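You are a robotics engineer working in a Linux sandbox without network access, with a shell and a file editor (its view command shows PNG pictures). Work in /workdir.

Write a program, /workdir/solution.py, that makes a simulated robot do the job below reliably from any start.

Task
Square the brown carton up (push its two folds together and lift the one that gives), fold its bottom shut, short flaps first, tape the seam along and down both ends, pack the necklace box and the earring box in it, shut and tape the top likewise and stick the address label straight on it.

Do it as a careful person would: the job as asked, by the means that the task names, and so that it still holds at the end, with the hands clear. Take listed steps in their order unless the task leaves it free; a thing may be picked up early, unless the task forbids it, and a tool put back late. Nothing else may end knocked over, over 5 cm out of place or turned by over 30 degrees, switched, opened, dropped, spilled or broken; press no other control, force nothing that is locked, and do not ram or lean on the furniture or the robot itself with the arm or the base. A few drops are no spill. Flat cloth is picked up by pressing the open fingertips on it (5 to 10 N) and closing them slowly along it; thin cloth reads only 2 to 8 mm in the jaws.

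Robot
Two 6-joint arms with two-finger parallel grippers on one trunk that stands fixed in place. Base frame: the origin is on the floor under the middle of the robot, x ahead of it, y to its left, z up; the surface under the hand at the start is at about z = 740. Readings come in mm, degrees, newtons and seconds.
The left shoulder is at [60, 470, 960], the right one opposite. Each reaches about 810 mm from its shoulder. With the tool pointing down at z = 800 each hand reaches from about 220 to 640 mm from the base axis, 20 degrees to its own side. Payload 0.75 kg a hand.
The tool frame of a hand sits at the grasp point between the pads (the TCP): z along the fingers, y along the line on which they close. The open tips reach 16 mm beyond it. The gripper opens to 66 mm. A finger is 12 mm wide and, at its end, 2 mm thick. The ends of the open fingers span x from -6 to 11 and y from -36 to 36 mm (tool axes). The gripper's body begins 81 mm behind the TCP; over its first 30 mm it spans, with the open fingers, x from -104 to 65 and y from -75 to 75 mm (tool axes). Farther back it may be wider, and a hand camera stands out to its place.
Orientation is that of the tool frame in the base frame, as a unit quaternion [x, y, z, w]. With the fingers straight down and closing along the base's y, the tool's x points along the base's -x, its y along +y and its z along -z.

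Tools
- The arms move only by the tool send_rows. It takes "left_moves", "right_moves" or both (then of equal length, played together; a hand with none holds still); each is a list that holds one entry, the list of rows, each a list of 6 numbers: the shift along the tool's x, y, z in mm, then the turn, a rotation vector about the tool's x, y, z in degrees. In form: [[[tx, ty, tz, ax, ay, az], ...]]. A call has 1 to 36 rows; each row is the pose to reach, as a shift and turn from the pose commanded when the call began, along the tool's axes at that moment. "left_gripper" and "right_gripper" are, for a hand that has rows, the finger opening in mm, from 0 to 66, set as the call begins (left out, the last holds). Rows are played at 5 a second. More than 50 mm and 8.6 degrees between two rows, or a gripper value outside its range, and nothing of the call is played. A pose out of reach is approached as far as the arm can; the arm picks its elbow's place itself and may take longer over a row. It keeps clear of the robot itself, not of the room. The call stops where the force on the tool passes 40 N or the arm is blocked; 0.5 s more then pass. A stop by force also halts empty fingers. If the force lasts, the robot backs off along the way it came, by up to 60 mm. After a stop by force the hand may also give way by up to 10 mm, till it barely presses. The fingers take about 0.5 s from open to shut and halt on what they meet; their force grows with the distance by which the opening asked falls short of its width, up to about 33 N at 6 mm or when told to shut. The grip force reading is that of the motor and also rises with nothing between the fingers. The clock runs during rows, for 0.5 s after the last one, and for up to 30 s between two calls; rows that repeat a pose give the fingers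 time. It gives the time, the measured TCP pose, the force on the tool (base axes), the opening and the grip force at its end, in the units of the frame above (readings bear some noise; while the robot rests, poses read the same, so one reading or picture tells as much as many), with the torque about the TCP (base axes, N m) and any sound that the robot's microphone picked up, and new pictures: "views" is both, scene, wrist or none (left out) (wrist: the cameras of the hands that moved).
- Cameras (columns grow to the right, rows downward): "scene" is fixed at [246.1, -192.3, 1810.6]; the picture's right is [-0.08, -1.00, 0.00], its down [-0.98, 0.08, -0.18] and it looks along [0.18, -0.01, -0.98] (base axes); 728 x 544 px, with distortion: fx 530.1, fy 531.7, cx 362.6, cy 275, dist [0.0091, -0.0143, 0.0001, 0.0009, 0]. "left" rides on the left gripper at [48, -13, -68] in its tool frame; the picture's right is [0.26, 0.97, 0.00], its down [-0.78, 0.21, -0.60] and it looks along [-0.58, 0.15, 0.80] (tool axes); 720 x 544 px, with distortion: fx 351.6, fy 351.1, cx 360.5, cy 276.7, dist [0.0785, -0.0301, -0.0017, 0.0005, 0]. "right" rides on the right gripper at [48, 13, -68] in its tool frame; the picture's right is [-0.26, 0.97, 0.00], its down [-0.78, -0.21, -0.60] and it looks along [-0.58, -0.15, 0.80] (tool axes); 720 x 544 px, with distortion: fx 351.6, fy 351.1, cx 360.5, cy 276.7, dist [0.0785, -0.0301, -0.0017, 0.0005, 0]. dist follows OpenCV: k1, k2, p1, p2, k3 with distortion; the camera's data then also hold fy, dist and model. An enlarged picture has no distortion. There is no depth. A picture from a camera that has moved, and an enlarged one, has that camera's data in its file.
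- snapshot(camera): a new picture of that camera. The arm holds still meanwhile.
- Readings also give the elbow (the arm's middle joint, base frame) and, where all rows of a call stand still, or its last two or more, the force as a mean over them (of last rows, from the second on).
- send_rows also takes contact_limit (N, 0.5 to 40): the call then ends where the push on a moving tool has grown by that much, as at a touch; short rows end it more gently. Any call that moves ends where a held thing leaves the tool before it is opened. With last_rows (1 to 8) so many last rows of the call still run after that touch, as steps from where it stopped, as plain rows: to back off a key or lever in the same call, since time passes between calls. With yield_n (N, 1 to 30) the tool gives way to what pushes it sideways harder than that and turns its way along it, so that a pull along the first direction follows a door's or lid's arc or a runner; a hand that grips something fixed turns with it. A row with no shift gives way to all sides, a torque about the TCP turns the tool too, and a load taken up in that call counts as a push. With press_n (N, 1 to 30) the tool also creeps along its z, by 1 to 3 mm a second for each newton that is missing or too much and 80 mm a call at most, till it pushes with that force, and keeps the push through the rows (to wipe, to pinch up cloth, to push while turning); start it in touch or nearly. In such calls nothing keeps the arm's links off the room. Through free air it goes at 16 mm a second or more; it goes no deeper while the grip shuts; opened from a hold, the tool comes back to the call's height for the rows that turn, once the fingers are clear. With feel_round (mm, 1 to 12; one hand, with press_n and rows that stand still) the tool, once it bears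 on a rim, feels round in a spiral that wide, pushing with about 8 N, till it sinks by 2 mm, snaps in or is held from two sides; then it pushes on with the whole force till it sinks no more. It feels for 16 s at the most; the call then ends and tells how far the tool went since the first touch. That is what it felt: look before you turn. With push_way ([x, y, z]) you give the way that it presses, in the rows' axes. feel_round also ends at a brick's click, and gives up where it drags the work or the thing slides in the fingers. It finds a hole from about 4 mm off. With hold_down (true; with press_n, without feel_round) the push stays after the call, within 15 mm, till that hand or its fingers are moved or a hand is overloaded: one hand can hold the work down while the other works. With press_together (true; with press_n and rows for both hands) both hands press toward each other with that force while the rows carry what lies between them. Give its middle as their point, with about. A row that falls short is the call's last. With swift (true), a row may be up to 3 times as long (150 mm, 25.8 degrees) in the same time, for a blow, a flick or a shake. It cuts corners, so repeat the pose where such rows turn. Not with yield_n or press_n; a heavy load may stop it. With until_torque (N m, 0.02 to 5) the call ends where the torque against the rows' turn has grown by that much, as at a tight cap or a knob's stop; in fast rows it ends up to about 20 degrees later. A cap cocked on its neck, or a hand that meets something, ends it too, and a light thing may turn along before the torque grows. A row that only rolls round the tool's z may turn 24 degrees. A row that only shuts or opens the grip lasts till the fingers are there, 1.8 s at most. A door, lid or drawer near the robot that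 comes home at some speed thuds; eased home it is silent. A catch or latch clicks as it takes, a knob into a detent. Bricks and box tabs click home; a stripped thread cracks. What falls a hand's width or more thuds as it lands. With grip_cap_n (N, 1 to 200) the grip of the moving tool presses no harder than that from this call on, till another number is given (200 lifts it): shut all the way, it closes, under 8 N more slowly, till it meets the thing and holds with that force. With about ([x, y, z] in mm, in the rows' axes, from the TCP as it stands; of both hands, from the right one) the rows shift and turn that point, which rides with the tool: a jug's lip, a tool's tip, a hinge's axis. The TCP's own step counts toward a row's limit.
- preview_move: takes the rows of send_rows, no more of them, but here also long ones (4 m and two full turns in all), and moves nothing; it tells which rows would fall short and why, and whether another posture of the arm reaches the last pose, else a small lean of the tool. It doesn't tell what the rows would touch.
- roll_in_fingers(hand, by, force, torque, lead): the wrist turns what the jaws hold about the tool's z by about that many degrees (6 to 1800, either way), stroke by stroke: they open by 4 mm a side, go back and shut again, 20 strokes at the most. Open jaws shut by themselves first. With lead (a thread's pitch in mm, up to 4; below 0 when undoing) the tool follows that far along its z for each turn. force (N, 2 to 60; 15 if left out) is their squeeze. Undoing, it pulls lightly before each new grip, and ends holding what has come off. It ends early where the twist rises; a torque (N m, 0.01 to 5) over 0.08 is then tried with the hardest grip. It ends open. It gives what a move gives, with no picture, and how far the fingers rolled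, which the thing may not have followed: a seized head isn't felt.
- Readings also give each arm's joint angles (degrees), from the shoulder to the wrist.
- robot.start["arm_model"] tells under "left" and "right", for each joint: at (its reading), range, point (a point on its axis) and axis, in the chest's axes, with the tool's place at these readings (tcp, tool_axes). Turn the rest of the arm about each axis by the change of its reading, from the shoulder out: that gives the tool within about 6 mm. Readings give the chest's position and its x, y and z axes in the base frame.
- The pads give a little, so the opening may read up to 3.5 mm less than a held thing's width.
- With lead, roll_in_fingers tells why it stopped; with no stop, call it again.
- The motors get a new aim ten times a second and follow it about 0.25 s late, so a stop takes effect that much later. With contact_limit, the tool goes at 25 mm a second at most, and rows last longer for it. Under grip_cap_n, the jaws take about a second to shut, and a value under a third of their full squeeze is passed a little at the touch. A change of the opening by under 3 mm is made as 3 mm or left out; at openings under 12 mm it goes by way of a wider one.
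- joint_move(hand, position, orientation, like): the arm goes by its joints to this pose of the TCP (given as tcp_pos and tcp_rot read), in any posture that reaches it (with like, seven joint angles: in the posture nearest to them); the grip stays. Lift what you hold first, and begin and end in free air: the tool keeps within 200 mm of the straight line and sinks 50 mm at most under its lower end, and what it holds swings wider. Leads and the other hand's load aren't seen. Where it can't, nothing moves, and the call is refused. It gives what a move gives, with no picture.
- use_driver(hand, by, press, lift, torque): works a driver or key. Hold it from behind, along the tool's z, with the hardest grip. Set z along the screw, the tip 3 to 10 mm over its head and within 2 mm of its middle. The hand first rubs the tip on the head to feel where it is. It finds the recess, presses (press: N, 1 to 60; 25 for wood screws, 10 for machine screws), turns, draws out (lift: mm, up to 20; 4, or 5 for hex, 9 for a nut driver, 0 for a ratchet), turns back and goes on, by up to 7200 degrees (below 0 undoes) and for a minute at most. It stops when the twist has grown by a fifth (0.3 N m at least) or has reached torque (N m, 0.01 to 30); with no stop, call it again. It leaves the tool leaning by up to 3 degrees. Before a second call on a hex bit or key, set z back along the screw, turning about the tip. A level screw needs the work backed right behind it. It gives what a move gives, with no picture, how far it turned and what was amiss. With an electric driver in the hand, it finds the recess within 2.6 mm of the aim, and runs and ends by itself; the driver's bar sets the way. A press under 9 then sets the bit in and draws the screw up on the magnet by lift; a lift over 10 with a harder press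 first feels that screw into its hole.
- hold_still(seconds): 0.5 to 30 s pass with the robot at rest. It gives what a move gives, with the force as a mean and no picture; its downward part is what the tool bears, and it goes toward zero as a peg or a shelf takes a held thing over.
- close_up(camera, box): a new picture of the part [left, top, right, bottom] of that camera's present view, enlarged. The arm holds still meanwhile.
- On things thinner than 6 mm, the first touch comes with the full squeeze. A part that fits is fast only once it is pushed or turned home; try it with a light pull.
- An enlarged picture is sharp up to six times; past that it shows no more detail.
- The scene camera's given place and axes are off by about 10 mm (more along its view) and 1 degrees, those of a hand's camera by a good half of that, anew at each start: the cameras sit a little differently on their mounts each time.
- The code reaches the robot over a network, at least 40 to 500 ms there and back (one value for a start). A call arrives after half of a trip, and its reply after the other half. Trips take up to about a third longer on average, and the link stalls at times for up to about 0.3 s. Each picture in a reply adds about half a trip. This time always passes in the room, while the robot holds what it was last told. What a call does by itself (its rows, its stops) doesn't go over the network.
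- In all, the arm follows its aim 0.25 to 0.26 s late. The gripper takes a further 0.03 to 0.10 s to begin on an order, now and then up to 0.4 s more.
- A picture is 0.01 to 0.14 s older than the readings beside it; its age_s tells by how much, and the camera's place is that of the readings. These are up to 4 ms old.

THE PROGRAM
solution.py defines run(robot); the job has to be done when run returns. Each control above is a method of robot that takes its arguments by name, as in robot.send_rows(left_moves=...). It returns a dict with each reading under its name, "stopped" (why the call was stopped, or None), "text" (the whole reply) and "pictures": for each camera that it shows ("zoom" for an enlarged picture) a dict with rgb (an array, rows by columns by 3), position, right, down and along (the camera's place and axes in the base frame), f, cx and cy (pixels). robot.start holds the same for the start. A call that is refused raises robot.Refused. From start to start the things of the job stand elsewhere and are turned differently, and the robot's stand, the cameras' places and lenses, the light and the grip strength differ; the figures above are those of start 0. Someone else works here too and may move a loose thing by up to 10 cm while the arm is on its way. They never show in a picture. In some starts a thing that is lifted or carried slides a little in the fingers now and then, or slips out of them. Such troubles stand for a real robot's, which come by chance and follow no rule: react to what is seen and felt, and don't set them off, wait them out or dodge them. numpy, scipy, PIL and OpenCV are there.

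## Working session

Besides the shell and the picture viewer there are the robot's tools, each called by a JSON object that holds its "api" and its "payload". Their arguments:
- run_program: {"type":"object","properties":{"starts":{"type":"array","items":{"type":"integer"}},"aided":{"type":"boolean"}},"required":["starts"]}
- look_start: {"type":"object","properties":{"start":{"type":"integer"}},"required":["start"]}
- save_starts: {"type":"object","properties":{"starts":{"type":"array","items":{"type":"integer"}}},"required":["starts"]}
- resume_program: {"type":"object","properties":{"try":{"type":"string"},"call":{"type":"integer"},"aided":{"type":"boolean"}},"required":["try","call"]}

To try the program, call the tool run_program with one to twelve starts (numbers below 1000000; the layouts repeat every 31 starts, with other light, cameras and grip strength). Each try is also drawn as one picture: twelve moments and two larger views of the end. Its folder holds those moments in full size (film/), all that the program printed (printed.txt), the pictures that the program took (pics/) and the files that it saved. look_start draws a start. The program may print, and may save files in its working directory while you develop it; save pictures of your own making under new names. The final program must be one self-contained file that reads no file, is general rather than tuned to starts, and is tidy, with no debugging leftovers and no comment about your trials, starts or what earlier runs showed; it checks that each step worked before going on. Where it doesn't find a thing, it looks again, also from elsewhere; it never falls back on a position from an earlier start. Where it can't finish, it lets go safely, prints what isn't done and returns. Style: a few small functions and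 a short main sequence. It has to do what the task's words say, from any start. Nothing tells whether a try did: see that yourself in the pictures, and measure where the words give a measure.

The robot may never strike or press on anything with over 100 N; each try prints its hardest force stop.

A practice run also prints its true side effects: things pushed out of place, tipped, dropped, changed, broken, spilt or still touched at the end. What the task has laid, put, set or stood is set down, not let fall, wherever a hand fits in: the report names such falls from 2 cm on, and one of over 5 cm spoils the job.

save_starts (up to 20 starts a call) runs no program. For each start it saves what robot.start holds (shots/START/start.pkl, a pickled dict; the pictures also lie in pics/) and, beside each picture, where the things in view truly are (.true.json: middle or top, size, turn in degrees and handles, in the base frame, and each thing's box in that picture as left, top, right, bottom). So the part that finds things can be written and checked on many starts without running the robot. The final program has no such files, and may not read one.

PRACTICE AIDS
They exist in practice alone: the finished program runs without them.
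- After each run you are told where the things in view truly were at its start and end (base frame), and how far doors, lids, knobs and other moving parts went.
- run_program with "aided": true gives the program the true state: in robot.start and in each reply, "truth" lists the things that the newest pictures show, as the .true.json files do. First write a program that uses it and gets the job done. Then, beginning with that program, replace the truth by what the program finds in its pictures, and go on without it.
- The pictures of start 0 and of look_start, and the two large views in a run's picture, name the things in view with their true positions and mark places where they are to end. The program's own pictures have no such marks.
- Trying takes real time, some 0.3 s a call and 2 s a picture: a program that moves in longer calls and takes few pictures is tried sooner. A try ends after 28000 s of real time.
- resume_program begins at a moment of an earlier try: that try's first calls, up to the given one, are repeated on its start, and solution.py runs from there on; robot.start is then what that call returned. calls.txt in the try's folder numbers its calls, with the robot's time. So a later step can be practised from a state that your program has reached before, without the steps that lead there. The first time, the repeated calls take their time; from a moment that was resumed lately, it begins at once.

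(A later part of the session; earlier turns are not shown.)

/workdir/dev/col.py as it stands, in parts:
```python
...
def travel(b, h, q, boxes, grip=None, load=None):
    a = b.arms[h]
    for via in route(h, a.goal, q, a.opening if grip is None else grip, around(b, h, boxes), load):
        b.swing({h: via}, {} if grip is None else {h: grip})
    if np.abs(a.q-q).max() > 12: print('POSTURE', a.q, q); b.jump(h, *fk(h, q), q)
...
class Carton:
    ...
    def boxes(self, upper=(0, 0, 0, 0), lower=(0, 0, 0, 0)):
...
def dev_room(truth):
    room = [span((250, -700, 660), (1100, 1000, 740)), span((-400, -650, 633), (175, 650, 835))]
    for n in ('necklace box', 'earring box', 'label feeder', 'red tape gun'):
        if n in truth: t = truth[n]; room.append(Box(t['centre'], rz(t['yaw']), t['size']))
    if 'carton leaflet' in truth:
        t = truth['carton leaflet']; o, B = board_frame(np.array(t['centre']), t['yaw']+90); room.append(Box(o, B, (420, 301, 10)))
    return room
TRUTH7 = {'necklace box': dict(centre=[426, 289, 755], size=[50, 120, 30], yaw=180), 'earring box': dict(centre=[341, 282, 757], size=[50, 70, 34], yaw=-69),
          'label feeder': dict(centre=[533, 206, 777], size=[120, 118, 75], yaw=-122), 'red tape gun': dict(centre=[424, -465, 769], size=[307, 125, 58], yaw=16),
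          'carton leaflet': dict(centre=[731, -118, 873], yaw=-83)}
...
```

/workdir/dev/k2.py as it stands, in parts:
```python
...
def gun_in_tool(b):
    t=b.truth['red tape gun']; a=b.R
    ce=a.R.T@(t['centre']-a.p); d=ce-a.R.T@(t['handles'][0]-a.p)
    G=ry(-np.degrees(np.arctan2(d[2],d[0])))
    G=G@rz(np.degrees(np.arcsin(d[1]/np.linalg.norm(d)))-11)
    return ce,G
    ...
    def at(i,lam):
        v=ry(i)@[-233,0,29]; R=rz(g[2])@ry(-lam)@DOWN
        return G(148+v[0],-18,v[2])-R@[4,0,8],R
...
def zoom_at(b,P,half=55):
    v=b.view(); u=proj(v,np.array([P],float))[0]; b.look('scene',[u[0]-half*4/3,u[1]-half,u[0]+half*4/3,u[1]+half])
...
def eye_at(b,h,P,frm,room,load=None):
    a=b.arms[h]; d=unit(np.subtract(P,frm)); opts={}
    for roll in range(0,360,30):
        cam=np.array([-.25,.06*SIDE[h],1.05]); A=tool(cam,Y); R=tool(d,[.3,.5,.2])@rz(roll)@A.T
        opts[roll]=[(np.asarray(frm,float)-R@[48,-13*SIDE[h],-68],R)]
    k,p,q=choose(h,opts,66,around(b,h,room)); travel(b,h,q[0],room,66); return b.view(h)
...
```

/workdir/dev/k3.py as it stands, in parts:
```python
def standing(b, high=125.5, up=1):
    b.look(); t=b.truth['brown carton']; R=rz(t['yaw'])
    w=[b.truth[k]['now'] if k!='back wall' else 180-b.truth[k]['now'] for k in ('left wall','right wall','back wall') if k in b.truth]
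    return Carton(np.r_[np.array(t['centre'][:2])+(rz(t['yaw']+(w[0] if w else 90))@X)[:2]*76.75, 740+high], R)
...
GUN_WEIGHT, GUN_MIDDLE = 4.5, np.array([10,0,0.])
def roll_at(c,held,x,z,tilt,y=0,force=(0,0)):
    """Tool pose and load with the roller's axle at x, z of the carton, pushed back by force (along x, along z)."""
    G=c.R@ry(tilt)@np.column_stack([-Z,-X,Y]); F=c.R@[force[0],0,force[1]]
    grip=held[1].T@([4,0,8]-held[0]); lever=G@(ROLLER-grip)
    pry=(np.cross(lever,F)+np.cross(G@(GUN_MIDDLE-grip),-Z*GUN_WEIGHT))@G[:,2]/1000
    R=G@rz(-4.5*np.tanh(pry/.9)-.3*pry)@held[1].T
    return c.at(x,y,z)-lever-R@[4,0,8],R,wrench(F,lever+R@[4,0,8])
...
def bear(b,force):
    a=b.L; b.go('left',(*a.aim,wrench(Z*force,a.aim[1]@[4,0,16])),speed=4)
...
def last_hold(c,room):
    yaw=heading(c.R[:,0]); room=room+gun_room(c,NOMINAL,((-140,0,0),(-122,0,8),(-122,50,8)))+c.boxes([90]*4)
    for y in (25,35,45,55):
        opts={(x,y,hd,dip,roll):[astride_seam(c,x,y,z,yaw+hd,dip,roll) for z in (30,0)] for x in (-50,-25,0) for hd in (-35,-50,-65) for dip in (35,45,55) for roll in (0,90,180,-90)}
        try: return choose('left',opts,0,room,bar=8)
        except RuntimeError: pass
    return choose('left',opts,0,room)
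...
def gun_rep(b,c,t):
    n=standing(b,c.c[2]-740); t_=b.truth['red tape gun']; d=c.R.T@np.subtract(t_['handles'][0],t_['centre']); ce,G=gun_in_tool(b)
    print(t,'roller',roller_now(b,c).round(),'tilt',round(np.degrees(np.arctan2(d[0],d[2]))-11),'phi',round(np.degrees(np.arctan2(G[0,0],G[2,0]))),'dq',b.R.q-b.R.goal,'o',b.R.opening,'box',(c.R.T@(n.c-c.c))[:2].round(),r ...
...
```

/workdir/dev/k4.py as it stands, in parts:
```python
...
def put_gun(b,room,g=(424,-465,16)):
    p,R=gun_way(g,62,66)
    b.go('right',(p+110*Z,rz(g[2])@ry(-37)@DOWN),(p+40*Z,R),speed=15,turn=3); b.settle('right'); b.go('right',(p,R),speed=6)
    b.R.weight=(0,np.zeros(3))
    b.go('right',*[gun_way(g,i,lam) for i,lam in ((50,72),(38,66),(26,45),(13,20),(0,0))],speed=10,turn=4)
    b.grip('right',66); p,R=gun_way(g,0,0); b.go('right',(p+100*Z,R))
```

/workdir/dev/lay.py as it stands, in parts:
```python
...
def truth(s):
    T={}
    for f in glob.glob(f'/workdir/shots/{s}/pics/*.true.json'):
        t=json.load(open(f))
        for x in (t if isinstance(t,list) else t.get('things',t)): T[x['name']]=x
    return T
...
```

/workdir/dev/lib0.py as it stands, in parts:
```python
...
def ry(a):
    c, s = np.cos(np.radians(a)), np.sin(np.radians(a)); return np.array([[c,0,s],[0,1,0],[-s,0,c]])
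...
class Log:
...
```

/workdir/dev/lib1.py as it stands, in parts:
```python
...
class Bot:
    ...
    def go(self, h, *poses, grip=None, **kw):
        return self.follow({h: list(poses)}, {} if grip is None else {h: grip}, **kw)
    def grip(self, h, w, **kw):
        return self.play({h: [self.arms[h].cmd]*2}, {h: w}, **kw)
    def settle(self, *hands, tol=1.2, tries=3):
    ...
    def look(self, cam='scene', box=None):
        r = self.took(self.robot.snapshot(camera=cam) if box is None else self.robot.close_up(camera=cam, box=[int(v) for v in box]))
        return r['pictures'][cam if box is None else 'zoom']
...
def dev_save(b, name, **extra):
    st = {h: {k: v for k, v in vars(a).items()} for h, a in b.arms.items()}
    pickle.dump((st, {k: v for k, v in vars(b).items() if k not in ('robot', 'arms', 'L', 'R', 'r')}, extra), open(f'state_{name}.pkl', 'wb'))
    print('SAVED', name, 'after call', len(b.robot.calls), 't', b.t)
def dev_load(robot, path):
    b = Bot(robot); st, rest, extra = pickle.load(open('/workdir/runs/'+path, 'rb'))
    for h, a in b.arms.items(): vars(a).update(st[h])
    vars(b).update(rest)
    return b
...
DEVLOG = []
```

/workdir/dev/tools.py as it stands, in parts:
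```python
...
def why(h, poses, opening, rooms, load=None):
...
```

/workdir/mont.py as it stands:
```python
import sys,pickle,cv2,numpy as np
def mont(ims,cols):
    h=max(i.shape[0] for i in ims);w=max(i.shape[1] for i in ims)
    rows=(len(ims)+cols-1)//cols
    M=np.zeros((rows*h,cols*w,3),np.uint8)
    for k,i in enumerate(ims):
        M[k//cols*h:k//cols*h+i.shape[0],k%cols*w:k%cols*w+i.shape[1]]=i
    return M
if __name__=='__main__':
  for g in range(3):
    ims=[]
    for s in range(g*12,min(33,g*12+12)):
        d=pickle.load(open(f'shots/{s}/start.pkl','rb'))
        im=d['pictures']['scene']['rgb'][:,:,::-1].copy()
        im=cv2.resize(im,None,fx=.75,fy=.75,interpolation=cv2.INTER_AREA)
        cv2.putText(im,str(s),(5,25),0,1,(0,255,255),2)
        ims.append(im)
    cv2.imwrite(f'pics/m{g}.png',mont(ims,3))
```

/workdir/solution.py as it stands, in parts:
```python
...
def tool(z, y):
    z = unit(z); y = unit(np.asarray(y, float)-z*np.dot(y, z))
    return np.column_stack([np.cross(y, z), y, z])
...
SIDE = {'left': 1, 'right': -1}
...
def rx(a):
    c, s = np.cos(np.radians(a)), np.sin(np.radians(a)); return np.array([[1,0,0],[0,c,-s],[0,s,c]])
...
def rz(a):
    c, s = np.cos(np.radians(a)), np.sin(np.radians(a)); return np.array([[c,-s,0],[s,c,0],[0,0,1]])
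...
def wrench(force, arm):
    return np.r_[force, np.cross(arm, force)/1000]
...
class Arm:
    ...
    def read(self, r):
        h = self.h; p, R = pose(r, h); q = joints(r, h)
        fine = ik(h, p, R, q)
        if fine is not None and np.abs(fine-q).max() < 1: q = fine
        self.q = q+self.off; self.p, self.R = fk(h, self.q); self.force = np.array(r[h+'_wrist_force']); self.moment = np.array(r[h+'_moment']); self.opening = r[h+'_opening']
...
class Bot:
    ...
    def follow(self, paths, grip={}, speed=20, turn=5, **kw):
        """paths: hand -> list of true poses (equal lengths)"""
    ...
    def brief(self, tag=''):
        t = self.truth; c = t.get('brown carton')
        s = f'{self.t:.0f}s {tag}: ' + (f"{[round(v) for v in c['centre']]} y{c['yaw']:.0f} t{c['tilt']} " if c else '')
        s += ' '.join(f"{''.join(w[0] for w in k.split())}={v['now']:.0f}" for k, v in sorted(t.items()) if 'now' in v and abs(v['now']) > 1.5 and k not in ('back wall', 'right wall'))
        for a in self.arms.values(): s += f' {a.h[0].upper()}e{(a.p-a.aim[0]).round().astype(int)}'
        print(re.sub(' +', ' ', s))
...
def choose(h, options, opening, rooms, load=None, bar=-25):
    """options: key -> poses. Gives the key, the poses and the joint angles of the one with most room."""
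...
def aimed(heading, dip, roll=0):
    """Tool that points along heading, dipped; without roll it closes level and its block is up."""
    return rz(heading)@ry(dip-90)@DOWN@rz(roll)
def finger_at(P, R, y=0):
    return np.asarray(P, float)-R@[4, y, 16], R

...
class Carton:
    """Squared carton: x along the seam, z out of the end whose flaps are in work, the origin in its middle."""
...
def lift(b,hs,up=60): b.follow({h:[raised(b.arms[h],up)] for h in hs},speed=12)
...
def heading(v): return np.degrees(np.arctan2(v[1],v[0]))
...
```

View /workdir/pics/a.png

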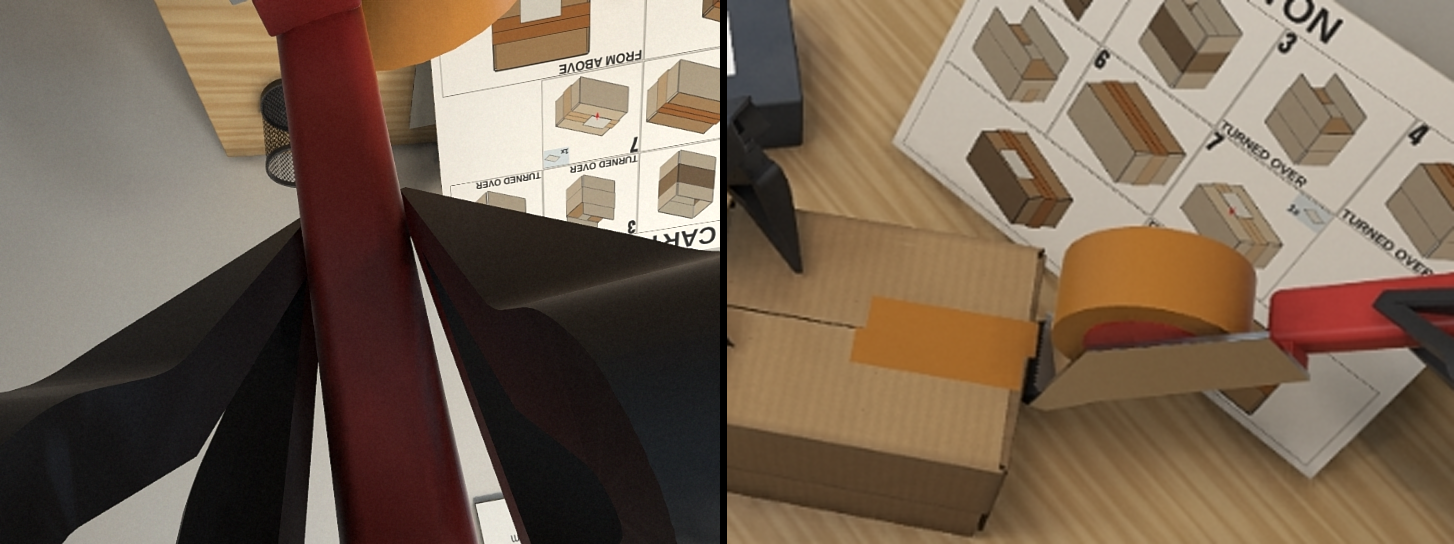

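```bash
cd /workdir; cat >> dev/k4.py <<'E'
def seat(b):
    b.look(); ce,G=gun_in_tool(b); grip=G.T@([4,0,8]-ce); phi=np.degrees(np.arctan2(G[0,0],G[2,0]))
    G=ry(phi-90); held=(np.array([4,0,8.])-G@[grip[0],-21,grip[2]],G); print('seat',grip,round(phi,1))
    b.R.weight=(GUN_WEIGHT,held[0]+G@GUN_MIDDLE); return held
def second_strip(b,c,held,rep,F=10):
    G=lambda *a,**k:roll_at(c,held,*a,**k)
    b.go('right',G(-30,90,0,-140),G(-140,70,0,-60),G(-140,5,0),speed=20,turn=3); b.settle('right'); rep('pre')
    yield
    b.go('right',G(-121,4,2),G(-120.5,4,2,force=(-F,0)),speed=5); rep('wall')
    b.go('right',G(-120.5,46,2,force=(-F,0)),speed=4); rep('high')
    b.go('right',G(-122,46,2),G(-132,50,2),speed=4); yield
    b.go('right',G(-130,85,8),G(-100,85,10),speed=10); b.settle('right'); rep('over')
    b.go('right',G(-100,66,10),G(-100,66,10,force=(0,10)),speed=6); rep('top')
    b.go('right',G(30,66,15,force=(0,10)),speed=5); rep('mid')
    b.go('right',G(30,68,15),G(40,100,15),G(130,100,0,-230),speed=12,turn=3); rep('cut')
E
cat > dev/e39.py <<'E'
def run(robot):
    robot=Log(robot); b=dev_load(robot,'070_start7/state_strip1.pkl'); room=dev_room(TRUTH7)
    c=standing(b); held=seat(b)
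    def rep(t): gun_rep(b,c,t); ce,G=gun_in_tool(b); print('     grip',G.T@([4,0,8]-ce),'pry',round(np.degrees(G[1,0]),1))
    k,p,q=last_hold(c,room); travel(b,'left',q[0],room+c.boxes([90]*4),0); b.go('left',p[1],speed=6)
    g=second_strip(b,c,held,rep); next(g); bear(b,16); next(g)
    b.go('left',p[0],(p[0][0]+c.R@[-30,110,40],p[0][1]),speed=12); list(g); zoom_at(b,c.at(0,0,50),80); dev_save(b,'strip2',held=held)
    put_gun(b,room); b.look(); print(b.truth['red tape gun']); c=standing(b)
    eye_at(b,'right',c.at(108,0,20),c.at(240,-90,90),room+c.boxes([90]*4))
    eye_at(b,'left',c.at(-108,0,20),c.at(-240,60,120),room+c.boxes([90]*4)); dev_save(b,'taped')
    pickle.dump(DEVLOG,open('devlog.pkl','wb'))
E
./mk k1 k2 k3 k4 e39
```

```text
(no output)
```

{"api": "resume_program", "payload": {"try": "070_start7", "call": 195, "aided": true}}

```text
start 7: the program ran to its end; ended at 544 s after 40 calls; force stops 0; side effects: none; picture: runs/071_start7/film.png
truly, at the start (base frame, mm): brown carton middle [415.0, -60.0, 742.0], turned -89.0 degrees; necklace box middle [366.0, 119.0, 755.0], turned -120.0 degrees; brown carton inside top [371.0, -61.0, 818.0], turned -89.0 degrees; earring box middle [341.0, 282.0, 757.0], turned -69.0 degrees; address label middle [501.0, 226.0, 815.0], turned -122.0 degrees; label feeder middle [533.0, 206.0, 777.0], turned -122.0 degrees; brown carton left bottom flap middle [330.0, -32.0, 748.0], turned to 0.0 degrees (shut 90.0, open 0.0); brown carton front bottom flap middle [327.0, -62.0, 742.0], turned to 0.0 degrees (shut 90.0, open 0.0); brown carton left wall middle [415.0, -30.0, 748.0], turned to 2.0 degrees (shut 90.0, open 0.0); brown carton back bottom flap middle [330.0, -212.0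, 751.0], turned to 0.0 degrees (shut 90.0, open 0.0); brown carton back wall middle [419.0, -210.0, 751.0], turned to 178.0 degrees (shut 90.0, open 0.0); brown carton left top flap middle [500.0, -28.0, 748.0], turned to 0.0 degrees (shut 90.0, open 0.0); brown carton front top flap middle [504.0, -58.0, 742.0], turned to 0.0 degrees (shut 90.0, open 0.0); brown carton back top flap middle [508.0, -208.0, 751.0], turned to 0.0 degrees (shut 90.0, open 0.0); duster middle [336.0, 502.0, 760.0], its own corners [[322.0, 521.0, 741.0], [285.0, 430.0, 746.0], [390.0, 440.0, 741.0], [392.0, 612.0, 741.0]], 18% lying open
truly, at the end (base frame, mm): brown carton middle [464.0, -268.0, 866.0], turned -46.0 degrees; necklace box middle [426.0, 289.0, 755.0], turned 180.0 degrees; brown carton inside top [519.0, -215.0, 911.0], turned -46.0 degrees; earring box middle [341.0, 282.0, 757.0], turned -69.0 degrees; address label middle [501.0, 226.0, 815.0], turned -122.0 degrees; brown carton right bottom flap middle [570.0, -266.0, 911.0], turned to 93.4 degrees (shut 90.0, open 0.0); brown carton right wall middle [595.0, -295.0, 866.0], turned to 87.4 degrees (shut 90.0, open 0.0); brown carton left bottom flap middle [473.0, -169.0, 913.0], turned to 90.4 degrees (shut 90.0, open 0.0); brown carton left wall middle [448.0, -140.0, 866.0], turned to 87.4 degrees (shut 90.0, open 0.0); brown carton front bottom flap middle [491.0, -242.0, 917.0], turned to 90.3 degrees (shut 90.0, open 0.0); brown carton back bottom flap middle [552.0, -193.0, 917.0], turned to 90.4 degrees (shut 90.0, open 0.0); brown carton left top flap middle [448.0, -141.0, 782.0], turned to 1.2 degrees (shut 90.0, open 0.0); brown carton back wall middle [579.0, -167.0, 866.0], turned to 92.6 degrees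 (shut 90.0, open 0.0); brown carton front top flap middle [464.0, -268.0, 778.0], turned to 1.2 degrees (shut 90.0, open 0.0); red tape gun middle [430.0, -461.0, 769.0], turned 16.0 degrees; pen pot middle [795.0, -480.0, 789.0], turned 110.0 degrees
truly, parts that move: brown carton left bottom flap turns from 90 (shut) to 0 (open) degrees: 0 at the start, 0 to 90.6 on the way, 90.4 at the end; brown carton front bottom flap turns from 90 (shut) to 0 (open) degrees: 0 at the start, 0 to 90.3 on the way, 90.3 at the end; brown carton left wall turns from 90 (shut) to 0 (open) degrees: 2 at the start, 2 to 87.4 on the way, 87.4 at the end; brown carton back bottom flap turns from 90 (shut) to 0 (open) degrees: 0 at the start, 0 to 90.4 on the way, 90.4 at the end; brown carton back wall turns from 90 (shut) to 0 (open) degrees: 178 at the start, 92.6 to 178 on the way, 92.6 at the end; brown carton left top flap turns from 90 (shut) to 0 (open) degrees: 0 at the start, 0 to 1.2 on the way, 1.2 at the end; brown carton front top flap turns from 90 (shut) to 0 (open) degrees: 0 at the start, 0 to 1.2 on the way, 1.2 at the end; brown carton back top flap turns from 90 (shut) to 0 (open) degrees: 0 at the start, 0 to 0 on the way, 0 at the end
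seat [-84.4 -23.   -5.9] 33.3
   choose left [-50  25 -65  45 180] score 14 [40. 46. 49. 45. 76. 97.] [40. 47. 52. 46. 73. 94.]
pre roller [-122.    1.    7.] tilt -4 phi 33 dq [ 0.  -0.2  0.3 -0.1 -0.1  0. ] o 22.3 box [0. 0.] -50 M 0.1 Le [ 3. -1.  2.]
     grip [-85.6 -19.4  -6.4] pry -4.5
wall roller [-108.    6.    1.] tilt 0 phi 31 dq [-0.  -0.1  0.4 -0.8  0.6 -0.5] o 23.0 box [12.  1.] -48 M 1.7 Le [ 2. -0.  1.]
     grip [-87.  -19.4  -6.6] pry 4.7
  EXTRA 477.0 send_rows {'heard': 'rip, rip'}
high roller [-110.    7.   42.] tilt 1 phi 31 dq [ 0.1 -0.   0.2 -1.3  0.7  0.1] o 23.0 box [13.  1.] -48 M 1.4 Le [ 2. -1.  1.]
     grip [-87.7 -19.8  -6.1] pry 5.2
over roller [-100.   10.   81.] tilt 10 phi 31 dq [ 0.1  0.  -0.1 -0.4  0.  -0.3] o 21.9 box [11.  2.] -48 M -0.3 Le [ 2.  0. -1.]
     grip [-89.3 -19.9  -5.6] pry -0.2
top roller [-95.   4.  59.] tilt 9 phi 31 dq [ 0.1 -0.4  0.7 -0.2  0.4 -0.4] o 21.9 box [18. -5.] -45 M 0.0 Le [ 2.  1. -1.]
     grip [-89.7 -19.9  -6.4] pry -0.6
mid roller [37. -1. 50.] tilt 13 phi 31 dq [ 0.2  0.6  0.6 -0.7  1.  -0.5] o 21.9 box [159. -18.] -46 M -0.1 Le [ 2.  1. -1.]
     grip [-88.  -21.   -6.5] pry -0.5
  EXTRA 504.8 send_rows {'heard': 'snap'}
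cut roller [ 136. -221.   96.] tilt -1 phi 31 dq [-0.3  0.1  0.1 -0.2  0.  -0.5] o 21.9 box [159. -18.] -46 M -0.0 Le [ 2.  1. -1.]
     grip [-88.3 -21.3  -6.2] pry -1.1
  EXTRA None close_up {'3.40 times; it has an f, cx and cy of its own': ''}
SAVED strip2 after call 26 t 504.8
{'name': 'red tape gun', 'centre': [430.0, -461.0, 769.0], 'size': [307.0, 125.0, 58.0], 'yaw': 16.0, 'tilt': 0, 'foot_top_z': [740.0, 798.0], 'handles': [[345.0, -503.0, 769.0]]}
   choose right 180 score 29 [  -7.   44.   60.   54.   89. -154.] [  -7.   44.   60.   54.   89. -154.]
   choose left 60 score 30 [ 58.  34.  70.  -0.  30. -62.] [ 58.  34.  70.  -0.  30. -62.]
SAVED taped after call 40 t 543.3
```

```bash
cd /workdir; ./show 071 -2: 2 1
```

```text
2 pictures
```

View /workdir/pics/a.png

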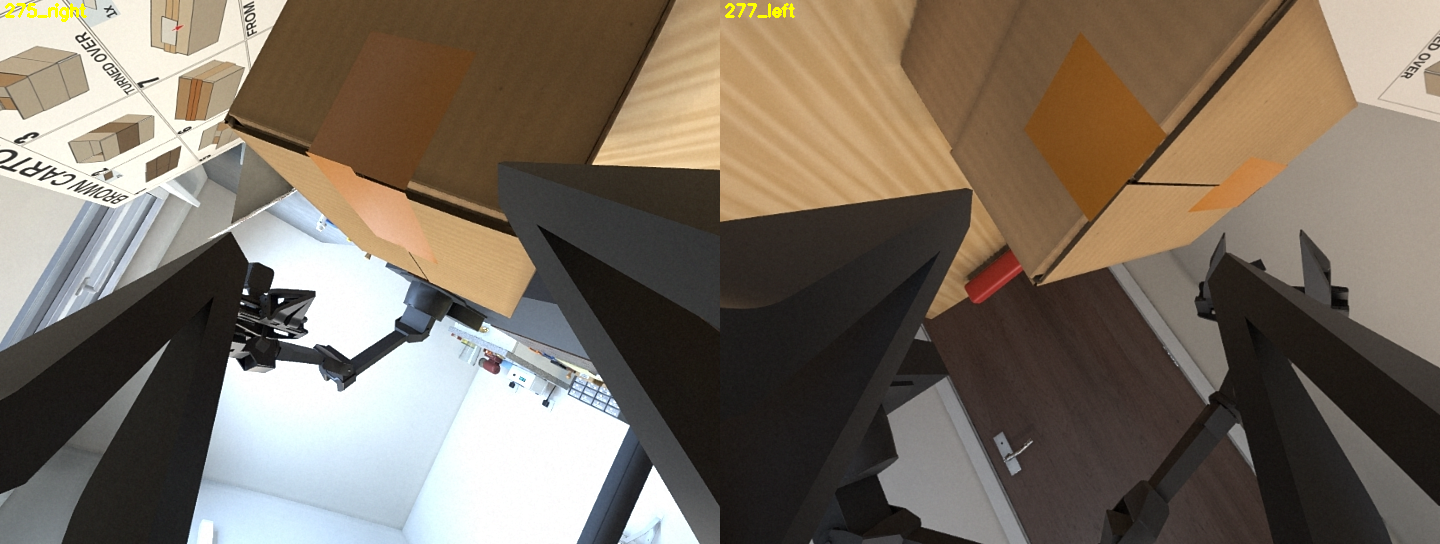

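```bash
cd /workdir
cat >> dev/k4.py <<'E'
def clasp(c,h,tilt,flip,z=-10,gap=0,force=0):
    s=SIDE[h]; p,R=finger_at(c.at(-s*(108.5+gap),0,z),c.R@ry(s*tilt)@tool(s*X,Y*flip))
    return p-s*c.R[:,0]*5*abs(np.sin(np.radians(tilt))),R,wrench(-s*force*c.R[:,0],R@[4,0,16])
def somersault(c,to,yaw,way,swirl):
    out=[]; y0=heading(c.R[:,0])
    for d,l in ((0,0),(0,15),(20,20),(45,20),(70,35),(90,55),(110,45),(135,25),(160,20),(180,15),(180,0)):
        k=min(1,d/60); s,co=np.sin(np.radians(d)),np.cos(np.radians(d))
        out.append((d,Carton(np.r_[c.c[:2]+(np.array(to)-c.c[:2])*k,740+max(125.5*co,-54*co)+78.5*s+l],rz(y0+(yaw-y0)*k+swirl*s)@rx(way*d))))
    return out
def turn_plan(c,to,yaw,room):
    for swirl in (-20,-35,0):
        for way in (1,-1):
            steps=somersault(c,to,yaw,way,swirl); plans={}
            try:
                for h in SIDE:
                    opts={(t,f):[clasp(c,h,t,f,gap=30)[:2]]+[clasp(s,h,t*np.cos(np.radians(d)),f)[:2] for d,s in steps]+[clasp(steps[-1][1],h,-t,f,gap=30)[:2]] for t in (30,40) for f in (1,-1)}
                    rooms=[room+s.boxes([90]*4) for d,s in steps[:1]+steps+steps[-1:]]
                    plans[h]=choose(h,opts,66,rooms,bar=0)
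                return steps,plans
            except RuntimeError as e: print(swirl,way,e)
def turn_over(b,c,to,yaw,room,rep,F=12):
    steps,plans=turn_plan(c,to,yaw,room)
    for h,(k,p,q) in plans.items(): travel(b,h,q[0],room+c.boxes([90]*4),66)
    at=lambda part,**kw:{h:[clasp(s,h,k[0]*np.cos(np.radians(d)),k[1],**kw) for d,s in part] for h,(k,p,q) in plans.items()}
    b.follow(at(steps[:1],gap=3),speed=6); b.follow(at(steps[:1],force=F),speed=6); rep('clasp')
    for i in (1,3,5,7,9): b.follow(at(steps[i:i+2],force=F),speed=10,turn=4); rep(steps[i+1][0])
    b.follow(at(steps[-1:]),speed=6); b.follow(at(steps[-1:],gap=30),speed=8); rep('free'); return steps[-1][1]
E
cat > dev/e40.py <<'E'
def run(robot):
    robot=Log(robot); b=dev_load(robot,'071_start7/state_taped.pkl'); room=dev_room(TRUTH7)
    def rep(t): b.look(); b.brief(t)
    c=turn_over(b,standing(b),(425,-92),-51,room,rep); print(c.c,c.R[:,0]); lift(b,SIDE,100); rep('end'); dev_save(b,'turned')
E
./mk k1 k2 k3 k4 e40; cat > /tmp/t.py <<'E'
exec(open('/workdir/solution.py').read()); exec(open('/workdir/dev/tools.py').read())
room=dev_room(TRUTH7)
for c in (Carton((433,-85,865.5),rz(-50)),Carton((521,-217,865.5),rz(-47))):
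    r=turn_plan(c,(425,-92),-51,room)
    if r:
        for h,(k,p,q) in r[1].items(): print(np.array(q).round())
E
time python3 /tmp/t.py
```

```text
-20 1 the left hand has no way
-20 -1 the left hand has no way
-35 1 the left hand has no way
-35 -1 the left hand has no way
0 1 the left hand has no way
0 -1 the left hand has no way
-20 1 the left hand has no way
-20 -1 the left hand has no way
-35 1 the left hand has no way
-35 -1 the left hand has no way
0 1 the left hand has no way
0 -1 the left hand has no way
real	0m2.051s
user	0m1.847s
sys	0m0.198s
```

```bash
cd /workdir; cat > /tmp/t.py <<'E'
exec(open('/workdir/solution.py').read()); exec(open('/workdir/dev/tools.py').read())
room=dev_room(TRUTH7)
c=Carton((433,-85,865.5),rz(-50))
for way in (1,-1):
  steps=somersault(c,(425,-92),-51,way,-30)
  for h in SIDE:
    for f in (1,):
        print(way,h,f)
        why(h,[clasp(s,h,35*np.cos(np.radians(d)),f)[:2] for d,s in steps],66,[room+s.boxes([90]*4) for d,s in steps])
E
time python3 /tmp/t.py
```

```text
1 left 1
   [354.   9. 868.] [ 61.  26. 112.  36. -15. -29.] gap 18.0 box 13 of 19
   [354.   9. 883.] [ 61.  24. 112.  42. -13. -35.] gap 18.0 box 13 of 19
   [370.  19. 907.] [ 59.  21. 113.  35. -16. -52.] gap 18.0 box 13 of 19
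   [389.  27. 904.] [ 53.  25. 118.  -1. -36. -47.] gap 18.0 box 13 of 19
   [404.  31. 891.] [ 43.  36. 115. -29. -60. -57.] gap 18.0 box 13 of 19
   [411.  32. 874.] [ 37.  44. 106. -48. -69. -68.] gap 18.0 box 13 of 19
   [410.  33. 880.] [ 34.  43. 101. -64. -68. -78.] gap 18.0 box 13 of 19
   [395.  32. 868.] [ 36.  38. 104. -72. -54. -94.] gap 18.0 box 13 of 19
   [369.  22. 852.] [  47.   30.  112.  -52.  -29. -122.] gap 18.0 box 13 of 19
   [345.   7. 825.] [  62.   32.  113. -155.   21.  -17.] gap 18.0 box 13 of 19
   [345.   7. 810.] [  62.   34.  113. -157.   23.  -15.] gap 18.0 box 13 of 19
1 right 1
   [ 514. -182.  861.] [ 16.  62.  43.  50. 100.  64.] gap 18.0 box 7 of 19
   [ 514. -182.  876.] [ 16.  60.  42.  50. 101.  66.] gap 18.0 box 7 of 19
   [ 494. -197.  900.] [13. 40. 81. 61. 78. 38.] gap 18.0 box 7 of 19
   [ 471. -209.  899.] [ 10.  33. 104.  85.  71.  -3.] gap 18.0 box 7 of 19
   [ 458. -214.  888.] [  8.  40. 107.  95.  82. -37.] gap 18.0 box 7 of 19
   [ 458. -213.  874.] [  8.  47.  97.  89.  91. -55.] gap 18.0 box 7 of 19
   [ 464. -211.  883.] [  9.  50.  84.  78.  97. -65.] gap 18.0 box 7 of 19
   [ 476. -205.  873.] [ 12.  55.  65.  63. 101. -79.] gap 18.0 box 7 of 19
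   [ 491. -196.  858.] [ 15.  57.  55.  51.  99. -99.] gap 18.0 box 7 of 19
   [ 502. -187.  831.] [  16.   60.   53.   49.   95. -121.] gap 18.0 box 7 of 19
   [ 502. -187.  816.] [  16.   61.   52.   49.   94. -122.] gap 18.0 box 7 of 19
-1 left 1
   [354.   9. 868.] [ 61.  26. 112.  36. -15. -29.] gap 18.0 box 13 of 19
   [354.   9. 883.] [ 61.  24. 112.  42. -13. -35.] gap 18.0 box 13 of 19
   [371.  20. 907.] [  48.   22.  111.  114.   24. -106.] gap 18.0 box 13 of 19
   [389.  27. 904.] [ 37.  32. 105. 106.  52. -89.] gap 18.0 box 13 of 19
   [399.  30. 891.] [ 35.  41. 103. 117.  67. -78.] gap 18.0 box 13 of 19
   [400.  30. 874.] [ 38.  43. 108. 134.  70. -70.] gap 18.0 box 13 of 19
   [393.  30. 880.] [ 45.  37. 116. 154.  62. -59.] gap 13.0 box 4 of 19
   [377.  26. 868.] [  55.   31.  119. -179.   43.  -48.] gap 18.0 box 13 of 19
   [359.  17. 852.] [  60.   28.  115. -156.   24.  -40.] gap 18.0 box 13 of 19
   [345.   7. 825.] [  62.   32.  113. -155.   21.  -17.] gap 18.0 box 13 of 19
   [345.   7. 810.] [  62.   34.  113. -157.   23.  -15.] gap 18.0 box 13 of 19
-1 right 1
   [ 514. -182.  861.] [ 16.  62.  43.  50. 100.  64.] gap 18.0 box 7 of 19
   [ 514. -182.  876.] [ 16.  60.  42.  50. 101.  66.] gap 18.0 box 7 of 19
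   [ 491. -199.  900.] [ 15.  54.  53.  52. 103.  84.] gap 18.0 box 7 of 19
   [ 462. -212.  899.] [ 11.  49.  71.  62. 101. 101.] gap 18.0 box 7 of 19
   [ 439. -218.  888.] [  8.  46.  92.  77.  96. 111.] gap 18.0 box 7 of 19
   [ 431. -217.  874.] [  8.  45. 105.  89.  91. 121.] gap 18.0 box 7 of 19
   [ 432. -217.  883.] [  8.  38. 114.  96.  82. 138.] gap 18.0 box 7 of 19
   [ 449. -214.  873.] [ 10.  34. 110.  87.  70. 170.] gap 18.0 box 7 of 19
   [ 477. -203.  858.] [  12.   41.   88.   63.   74. -149.] gap 18.0 box 7 of 19
   [ 502. -187.  831.] [  16.   60.   53.   49.   95. -121.] gap 18.0 box 7 of 19
   [ 502. -187.  816.] [  16.   61.   52.   49.   94. -122.] gap 18.0 box 7 of 19
real	0m1.272s
user	0m1.350s
sys	0m0.109s
```

```bash
cd /workdir; python3 - <<'E'
s=open('dev/k4.py').read()
a=s.index('def somersault')
s=s[:a]+'''def somersault(c,to,yaw,way,mid):
    out=[]; y0=heading(c.R[:,0]); here=np.r_[c.c[:2],y0]; there=np.r_[to,yaw]
    for d,l,w in ((0,0,here),(0,15,here),(0,15,(here+mid)/2),(0,15,mid),(20,20,mid),(45,20,mid),(70,35,mid),(90,55,mid),(110,45,mid),(135,25,mid),(160,20,mid),(180,15,mid),(180,15,(there+mid)/2),(180,15,there),(180,0,there)):
        s,co=np.sin(np.radians(d)),np.cos(np.radians(d))
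        out.append((d,Carton(np.r_[w[:2],740+max(125.5*co,-54*co)+78.5*s+l],rz(w[2])@rx(way*d))))
    return out
def turn_plan(c,to,yaw,room):
    for mid in ((430,-60,-90),(430,-60,-100),(430,-60,-80)):
        for way in (1,-1):
            steps=somersault(c,to,yaw,way,np.array(mid)); plans={}
            try:
                for h in SIDE:
                    opts={(t,f):[clasp(c,h,t,f,gap=30)[:2]]+[clasp(s,h,t*np.cos(np.radians(d)),f)[:2] for d,s in steps]+[clasp(steps[-1][1],h,-t,f,gap=30)[:2]] for t in (30,40,50) for f in (1,-1)}
                    rooms=[room+s.boxes([90]*4) for d,s in steps[:1]+steps+steps[-1:]]
                    plans[h]=choose(h,opts,66,rooms,bar=-10)
                return steps,plans
            except RuntimeError as e: print(mid,way,e)
def turn_over(b,c,to,yaw,room,rep,F=12):
    steps,plans=turn_plan(c,to,yaw,room)
    for h,(k,p,q) in plans.items(): travel(b,h,q[0],room+c.boxes([90]*4),66)
    at=lambda part,**kw:{h:[clasp(s,h,k[0]*np.cos(np.radians(d)),k[1],**kw) for d,s in part] for h,(k,p,q) in plans.items()}
    b.follow(at(steps[:1],gap=3),speed=6); b.follow(at(steps[:1],force=F),speed=6); rep('clasp')
    for i,j in ((1,4),(4,6),(6,8),(8,10),(10,12),(12,15)): b.follow(at(steps[i:j],force=F),speed=10,turn=4); rep(steps[j-1][0])
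    b.follow(at(steps[-1:]),speed=6); b.follow(at(steps[-1:],gap=30),speed=8); rep('free'); return steps[-1][1]
'''
open('dev/k4.py','w').write(s)
E
./mk k1 k2 k3 k4 e40; cat > /tmp/t.py <<'E'
exec(open('/workdir/solution.py').read()); exec(open('/workdir/dev/tools.py').read())
room=dev_room(TRUTH7)
for c in (Carton((433,-85,865.5),rz(-50)),Carton((521,-217,865.5),rz(-47))):
    r=turn_plan(c,(425,-92),-51,room)
    if r:
        for h,(k,p,q) in r[1].items(): print(np.array(q).round().T)
E
time python3 /tmp/t.py
```

```text
(430, -60, -90) 1 the left hand has no way
(430, -60, -90) -1 the left hand has no way
(430, -60, -100) 1 the left hand has no way
(430, -60, -100) -1 the left hand has no way
(430, -60, -80) 1 the left hand has no way
(430, -60, -80) -1 the left hand has no way
(430, -60, -90) 1 the left hand has no way
(430, -60, -90) -1 the left hand has no way
(430, -60, -100) 1 the left hand has no way
(430, -60, -100) -1 the left hand has no way
(430, -60, -80) 1 the left hand has no way
(430, -60, -80) -1 the left hand has no way
real	0m1.937s
user	0m1.990s
sys	0m0.128s
```

```bash
cd /workdir; cat > /tmp/t.py <<'E'
exec(open('/workdir/solution.py').read()); exec(open('/workdir/dev/tools.py').read())
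room=dev_room(TRUTH7)
c=Carton((433,-85,865.5),rz(-50))
for way in (1,):
  steps=somersault(c,(425,-92),-51,way,np.array((430,-60,-90)))
  for h in SIDE:
    for t in (50,):
        print(way,h,t)
        why(h,[clasp(s,h,t*np.cos(np.radians(d)),1)[:2] for d,s in steps],66,[room+s.boxes([90]*4) for d,s in steps])
E
time python3 /tmp/t.py
```

```text
1 left 50
   [356.   7. 870.] [ 60.  26. 101. -25.  15.  32.] gap 18.0 box 13 of 19
   [356.   7. 885.] [ 60.  24. 101. -22.  17.  29.] gap 18.0 box 13 of 19
   [391.  40. 885.] [ 47.  24. 101.  41.  22. -56.] gap 18.0 box 13 of 19
   [430.  60. 885.] [ 37.  31.  89.  47.  44. -83.] gap 18.0 box 13 of 19
   [428.  60. 909.] [  41.   23.  101.   59.   25. -105.] gap 18.0 box 13 of 19
   [428.  62. 906.] [ 41.  24. 114. -45. -30. -19.] gap 18.0 box 13 of 19
   [431.  64. 891.] [ 34.  36. 112. -47. -61. -48.] gap 18.0 box 13 of 19
   [436.  64. 874.] [ 29.  47.  99. -66. -74. -59.] gap 12.0 box 4 of 19
   [440.  66. 881.] [ 26.  50.  84. -87. -79. -63.] gap 0.0 box 4 of 19
   [441.  67. 870.] [  27.   49.   72. -111.  -77.  -68.] gap 18.0 box 13 of 19
   [436.  66. 855.] [  32.   42.   78. -126.  -62.  -78.] gap 15.0 box 15 of 19
   [430.  66. 829.] [  37.   36.   92. -125.  -39.  -93.] gap 10.0 box 15 of 19
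   [386.  42. 829.] [  47.   30.  104. -119.  -17.  -78.] gap 10.0 box 15 of 19
   [346.   6. 829.] [  61.   30.  104.  -44.    9. -129.] gap 10.0 box 15 of 19
   [346.   6. 814.] [  61.   32.  104.  -55.    8. -118.] gap 10.0 box 15 of 19
1 right 50
   [ 514. -181.  865.] [20. 54. 50. 37. 92. 66.] gap 18.0 box 7 of 19
   [ 514. -181.  880.] [20. 53. 49. 37. 94. 67.] gap 18.0 box 7 of 19
   [ 474. -191.  880.] [19. 35. 83. 43. 70. 71.] gap 18.0 box 7 of 19
   [ 430. -186.  880.] [ 23.  21. 107.  53.  48.  78.] gap 18.0 box 7 of 19
   [ 430. -186.  904.] [ 25.  13. 118.  71.  33.  50.] gap 18.0 box 7 of 19
   [ 433. -187.  901.] [ 22.  17. 128. 119.  43. -18.] gap 18.0 box 7 of 19
   [ 439. -186.  889.] [ 16.  32. 123. 117.  72. -49.] gap 18.0 box 7 of 19
   [ 444. -184.  874.] [ 13.  43. 108. 101.  84. -62.] gap 18.0 box 7 of 19
   [ 447. -184.  884.] [ 12.  45.  94.  83.  88. -68.] gap 18.0 box 7 of 19
   [ 446. -182.  875.] [ 15.  43.  85.  64.  84. -78.] gap 18.0 box 7 of 19
   [ 438. -180.  861.] [ 20.  33.  93.  53.  66. -91.] gap 18.0 box 7 of 19
   [ 430. -180.  834.] [  24.   27.  107.   59.   44. -110.] gap 18.0 box 7 of 19
   [ 467. -189.  834.] [  20.   38.   87.   46.   64. -114.] gap 18.0 box 7 of 19
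   [ 500. -185.  834.] [  20.   52.   59.   37.   85. -118.] gap 18.0 box 7 of 19
   [ 500. -185.  819.] [  20.   54.   59.   38.   84. -119.] gap 18.0 box 7 of 19
real	0m0.932s
user	0m1.077s
sys	0m0.057s
```

```bash
cd /workdir; python3 - <<'E'
s=open('dev/k4.py').read()
a=s.index('def turn_plan')
s=s[:a]+'''def pivot(c,h,key,z=-10,gap=0,force=0):
    s=SIDE[h]; R=aimed(*key)
    return (*finger_at(c.at(-s*(108.5+gap),0,z)-s*c.R[:,0]*3,R),wrench(-s*force*c.R[:,0],R@[4,0,16]))
def grasp_at(h,key,d,c,**kw):
    return pivot(c,h,key,**kw) if h=='left' else clasp(c,h,key[0]*np.cos(np.radians(d))**3,key[1],**kw)
def turn_plan(c,to,yaw,room):
    keys={'left':[(hd,dip,roll) for hd in (-60,-75,-90) for dip in (35,45,55) for roll in (0,180)],'right':[(t,f) for t in (30,40,50) for f in (1,-1)]}
    for mid in ((430,-60,-90),(430,-60,-100),(430,-60,-80)):
        for way in (1,-1):
            steps=somersault(c,to,yaw,way,np.array(mid)); plans={}
            try:
                for h in SIDE:
                    opts={k:[grasp_at(h,k,*s,gap=g)[:2] for s,g in [(steps[0],30)]+[(s,0) for s in steps]+[(steps[-1],30)]] for k in keys[h]}
                    rooms=[room+s.boxes([90]*4) for d,s in steps[:1]+steps+steps[-1:]]
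                    plans[h]=choose(h,opts,66*(h=='right'),rooms,bar=-10)
                return steps,plans
            except RuntimeError as e: print(mid,way,e)
def turn_over(b,c,to,yaw,room,rep,F=12):
    steps,plans=turn_plan(c,to,yaw,room)
    for h,(k,p,q) in plans.items(): travel(b,h,q[0],room+c.boxes([90]*4),66*(h=='right'))
    at=lambda part,**kw:{h:[grasp_at(h,k,*s,**kw) for s in part] for h,(k,p,q) in plans.items()}
    b.follow(at(steps[:1],gap=3),speed=6); b.follow(at(steps[:1],force=F),speed=6); rep('clasp')
    for i,j in ((1,4),(4,6),(6,8),(8,10),(10,12),(12,15)): b.follow(at(steps[i:j],force=F),speed=10,turn=4); rep(steps[j-1][0])
    b.follow(at(steps[-1:]),speed=6); b.follow(at(steps[-1:],gap=30),speed=8); rep('free'); return steps[-1][1]
'''
open('dev/k4.py','w').write(s)
E
./mk k1 k2 k3 k4 e40; cat > /tmp/t.py <<'E'
exec(open('/workdir/solution.py').read()); exec(open('/workdir/dev/tools.py').read())
room=dev_room(TRUTH7)
for c in (Carton((433,-85,865.5),rz(-50)),Carton((521,-217,865.5),rz(-47))):
    r=turn_plan(c,(425,-92),-51,room)
    if r:
        for h,(k,p,q) in r[1].items(): print(np.array(q).round().T)
E
time python3 /tmp/t.py
```

```text
   choose left [-75  35   0] score 6 [ 50.  23. 117. -61. -24.  43.] [ 51.  31. 117. -45. -28.  27.]
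(430, -60, -90) 1 the right hand has no way
   choose left [-75  35   0] score 6 [ 50.  23. 117. -61. -24.  43.] [ 51.  31. 117. -45. -28.  27.]
(430, -60, -90) -1 the right hand has no way
   choose left [-75  35   0] score 5 [ 50.  23. 117. -61. -24.  43.] [ 51.  31. 117. -45. -28.  27.]
(430, -60, -100) 1 the right hand has no way
   choose left [-75  35   0] score 6 [ 50.  23. 117. -61. -24.  43.] [ 51.  31. 117. -45. -28.  27.]
(430, -60, -100) -1 the right hand has no way
   choose left [-75  35 180] score 7 [  49.   24.  118.  -58.  -25. -140.] [  51.   32.  118.  -44.  -29. -155.]
(430, -60, -80) 1 the right hand has no way
   choose left [-75  35 180] score 7 [  49.   24.  118.  -58.  -25. -140.] [  51.   32.  118.  -44.  -29. -155.]
(430, -60, -80) -1 the right hand has no way
   choose left [-75  35   0] score 1 [ 52.  46.  71.  64.  20. -76.] [  51.   31.  117.  135.   28. -153.]
(430, -60, -90) 1 the right hand has no way
   choose left [-75  35   0] score 1 [ 52.  46.  71.  64.  20. -76.] [  51.   31.  117.  135.   28. -153.]
(430, -60, -90) -1 the right hand has no way
   choose left [-75  35   0] score 1 [ 52.  46.  71.  64.  20. -76.] [  51.   31.  117.  135.   28. -153.]
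(430, -60, -100) 1 the right hand has no way
   choose left [-75  35   0] score 1 [ 52.  46.  71.  64.  20. -76.] [  51.   31.  117.  135.   28. -153.]
(430, -60, -100) -1 the right hand has no way
   choose left [-75  35   0] score 1 [ 52.  46.  71.  64.  20. -76.] [  51.   31.  117.  135.   28. -153.]
(430, -60, -80) 1 the right hand has no way
   choose left [-75  35   0] score 1 [ 52.  46.  71.  64.  20. -76.] [  51.   31.  117.  135.   28. -153.]
(430, -60, -80) -1 the right hand has no way
real	0m7.449s
user	0m7.501s
sys	0m0.141s
```

```bash
cd /workdir; cat > /tmp/t.py <<'E'
exec(open('/workdir/solution.py').read()); exec(open('/workdir/dev/tools.py').read())
room=dev_room(TRUTH7)
c=Carton((433,-85,865.5),rz(-50))
for way in (1,-1):
  steps=somersault(c,(425,-92),-51,way,np.array((430,-60,-90)))
  for f in (1,):
        why('right',[grasp_at('right',(40,f),*s,gap=g)[:2] for s,g in [(steps[0],30)]+[(s,0) for s in steps]+[(steps[-1],30)]],66,[room+s.boxes([90]*4) for d,s in steps[:1]+steps+steps[-1:]])
E
time python3 /tmp/t.py
```

```text
   [ 534. -205.  863.] [ 14.  63.  36.  45. 103.  66.] gap 48.0 box 7 of 19
   [ 514. -182.  863.] [17. 59. 45. 45. 98. 64.] gap 18.0 box 7 of 19
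   [ 514. -182.  878.] [17. 58. 45. 46. 99. 66.] gap 18.0 box 7 of 19
   [ 475. -191.  878.] [16. 37. 84. 53. 73. 63.] gap 18.0 box 7 of 19
   [ 430. -187.  878.] [ 19.  23. 110.  68.  51.  62.] gap 18.0 box 7 of 19
   [ 432. -187.  900.] [ 19.  19. 119.  89.  47.  28.] gap 18.0 box 7 of 19
   [ 437. -186.  897.] [ 15.  30. 119. 107.  69. -16.] gap 18.0 box 7 of 19
   [ 443. -185.  887.] [ 13.  40. 110. 102.  83. -41.] gap 18.0 box 7 of 19
   [ 444. -184.  874.] [ 13.  43. 108. 101.  84. -62.] gap 18.0 box 7 of 19
   [ 444. -185.  882.] [ 12.  42. 107.  99.  84. -80.] gap 18.0 box 7 of 19
   [ 443. -184.  871.] [ 12.  42. 101.  86.  81. -96.] gap 18.0 box 7 of 19
   [ 438. -182.  858.] [  16.   35.  100.   69.   66. -106.] gap 18.0 box 7 of 19
   [ 430. -181.  832.] [  20.   30.  110.   74.   49. -126.] gap 18.0 box 7 of 19
   [ 468. -190.  832.] [  16.   41.   87.   55.   69. -123.] gap 18.0 box 7 of 19
   [ 501. -186.  832.] [  17.   57.   55.   45.   91. -121.] gap 18.0 box 7 of 19
   [ 501. -186.  817.] [  17.   59.   55.   45.   90. -122.] gap 18.0 box 7 of 19
   [ 520. -210.  817.] [  14.   62.   48.   44.   95. -121.] gap 48.0 box 7 of 19
   [ 534. -205.  863.] [ 14.  63.  36.  45. 103.  66.] gap 48.0 box 7 of 19
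   [ 514. -182.  863.] [17. 59. 45. 45. 98. 64.] gap 18.0 box 7 of 19
   [ 514. -182.  878.] [17. 58. 45. 46. 99. 66.] gap 18.0 box 7 of 19
   [ 475. -191.  878.] [16. 37. 84. 53. 73. 63.] gap 18.0 box 7 of 19
   [ 430. -187.  878.] [ 19.  23. 110.  68.  51.  62.] gap 18.0 box 7 of 19
   [ 428. -187.  900.] [ 16.  28. 102.  67.  68.  79.] gap 18.0 box 7 of 19
   [ 423. -186.  897.] [ 13.  36. 106.  86.  81.  84.] gap 18.0 box 7 of 19
   [ 417. -185.  887.] [ 13.  39. 114. 100.  84.  97.] gap 18.0 box 7 of 19
   [ 416. -184.  874.] [ 14.  41. 114. 102.  84. 114.] gap 18.0 box 7 of 19
   [ 416. -185.  882.] [ 14.  39. 116. 104.  83. 134.] gap 18.0 box 7 of 19
   [ 417. -184.  871.] [ 16.  33. 123. 110.  70. 157.] gap 18.0 box 7 of 19
   [ 422. -182.  858.] [  20.   24.  121.   98.   47. -163.] gap 18.0 box 7 of 19
   [ 430. -181.  832.] [  20.   30.  110.   74.   49. -126.] gap 18.0 box 7 of 19
   [ 468. -190.  832.] [  16.   41.   87.   55.   69. -123.] gap 18.0 box 7 of 19
   [ 501. -186.  832.] [  17.   57.   55.   45.   91. -121.] gap 18.0 box 7 of 19
   [ 501. -186.  817.] [  17.   59.   55.   45.   90. -122.] gap 18.0 box 7 of 19
   [ 520. -210.  817.] [  14.   62.   48.   44.   95. -121.] gap 48.0 box 7 of 19
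real	0m1.376s
user	0m1.404s
sys	0m0.098s
```

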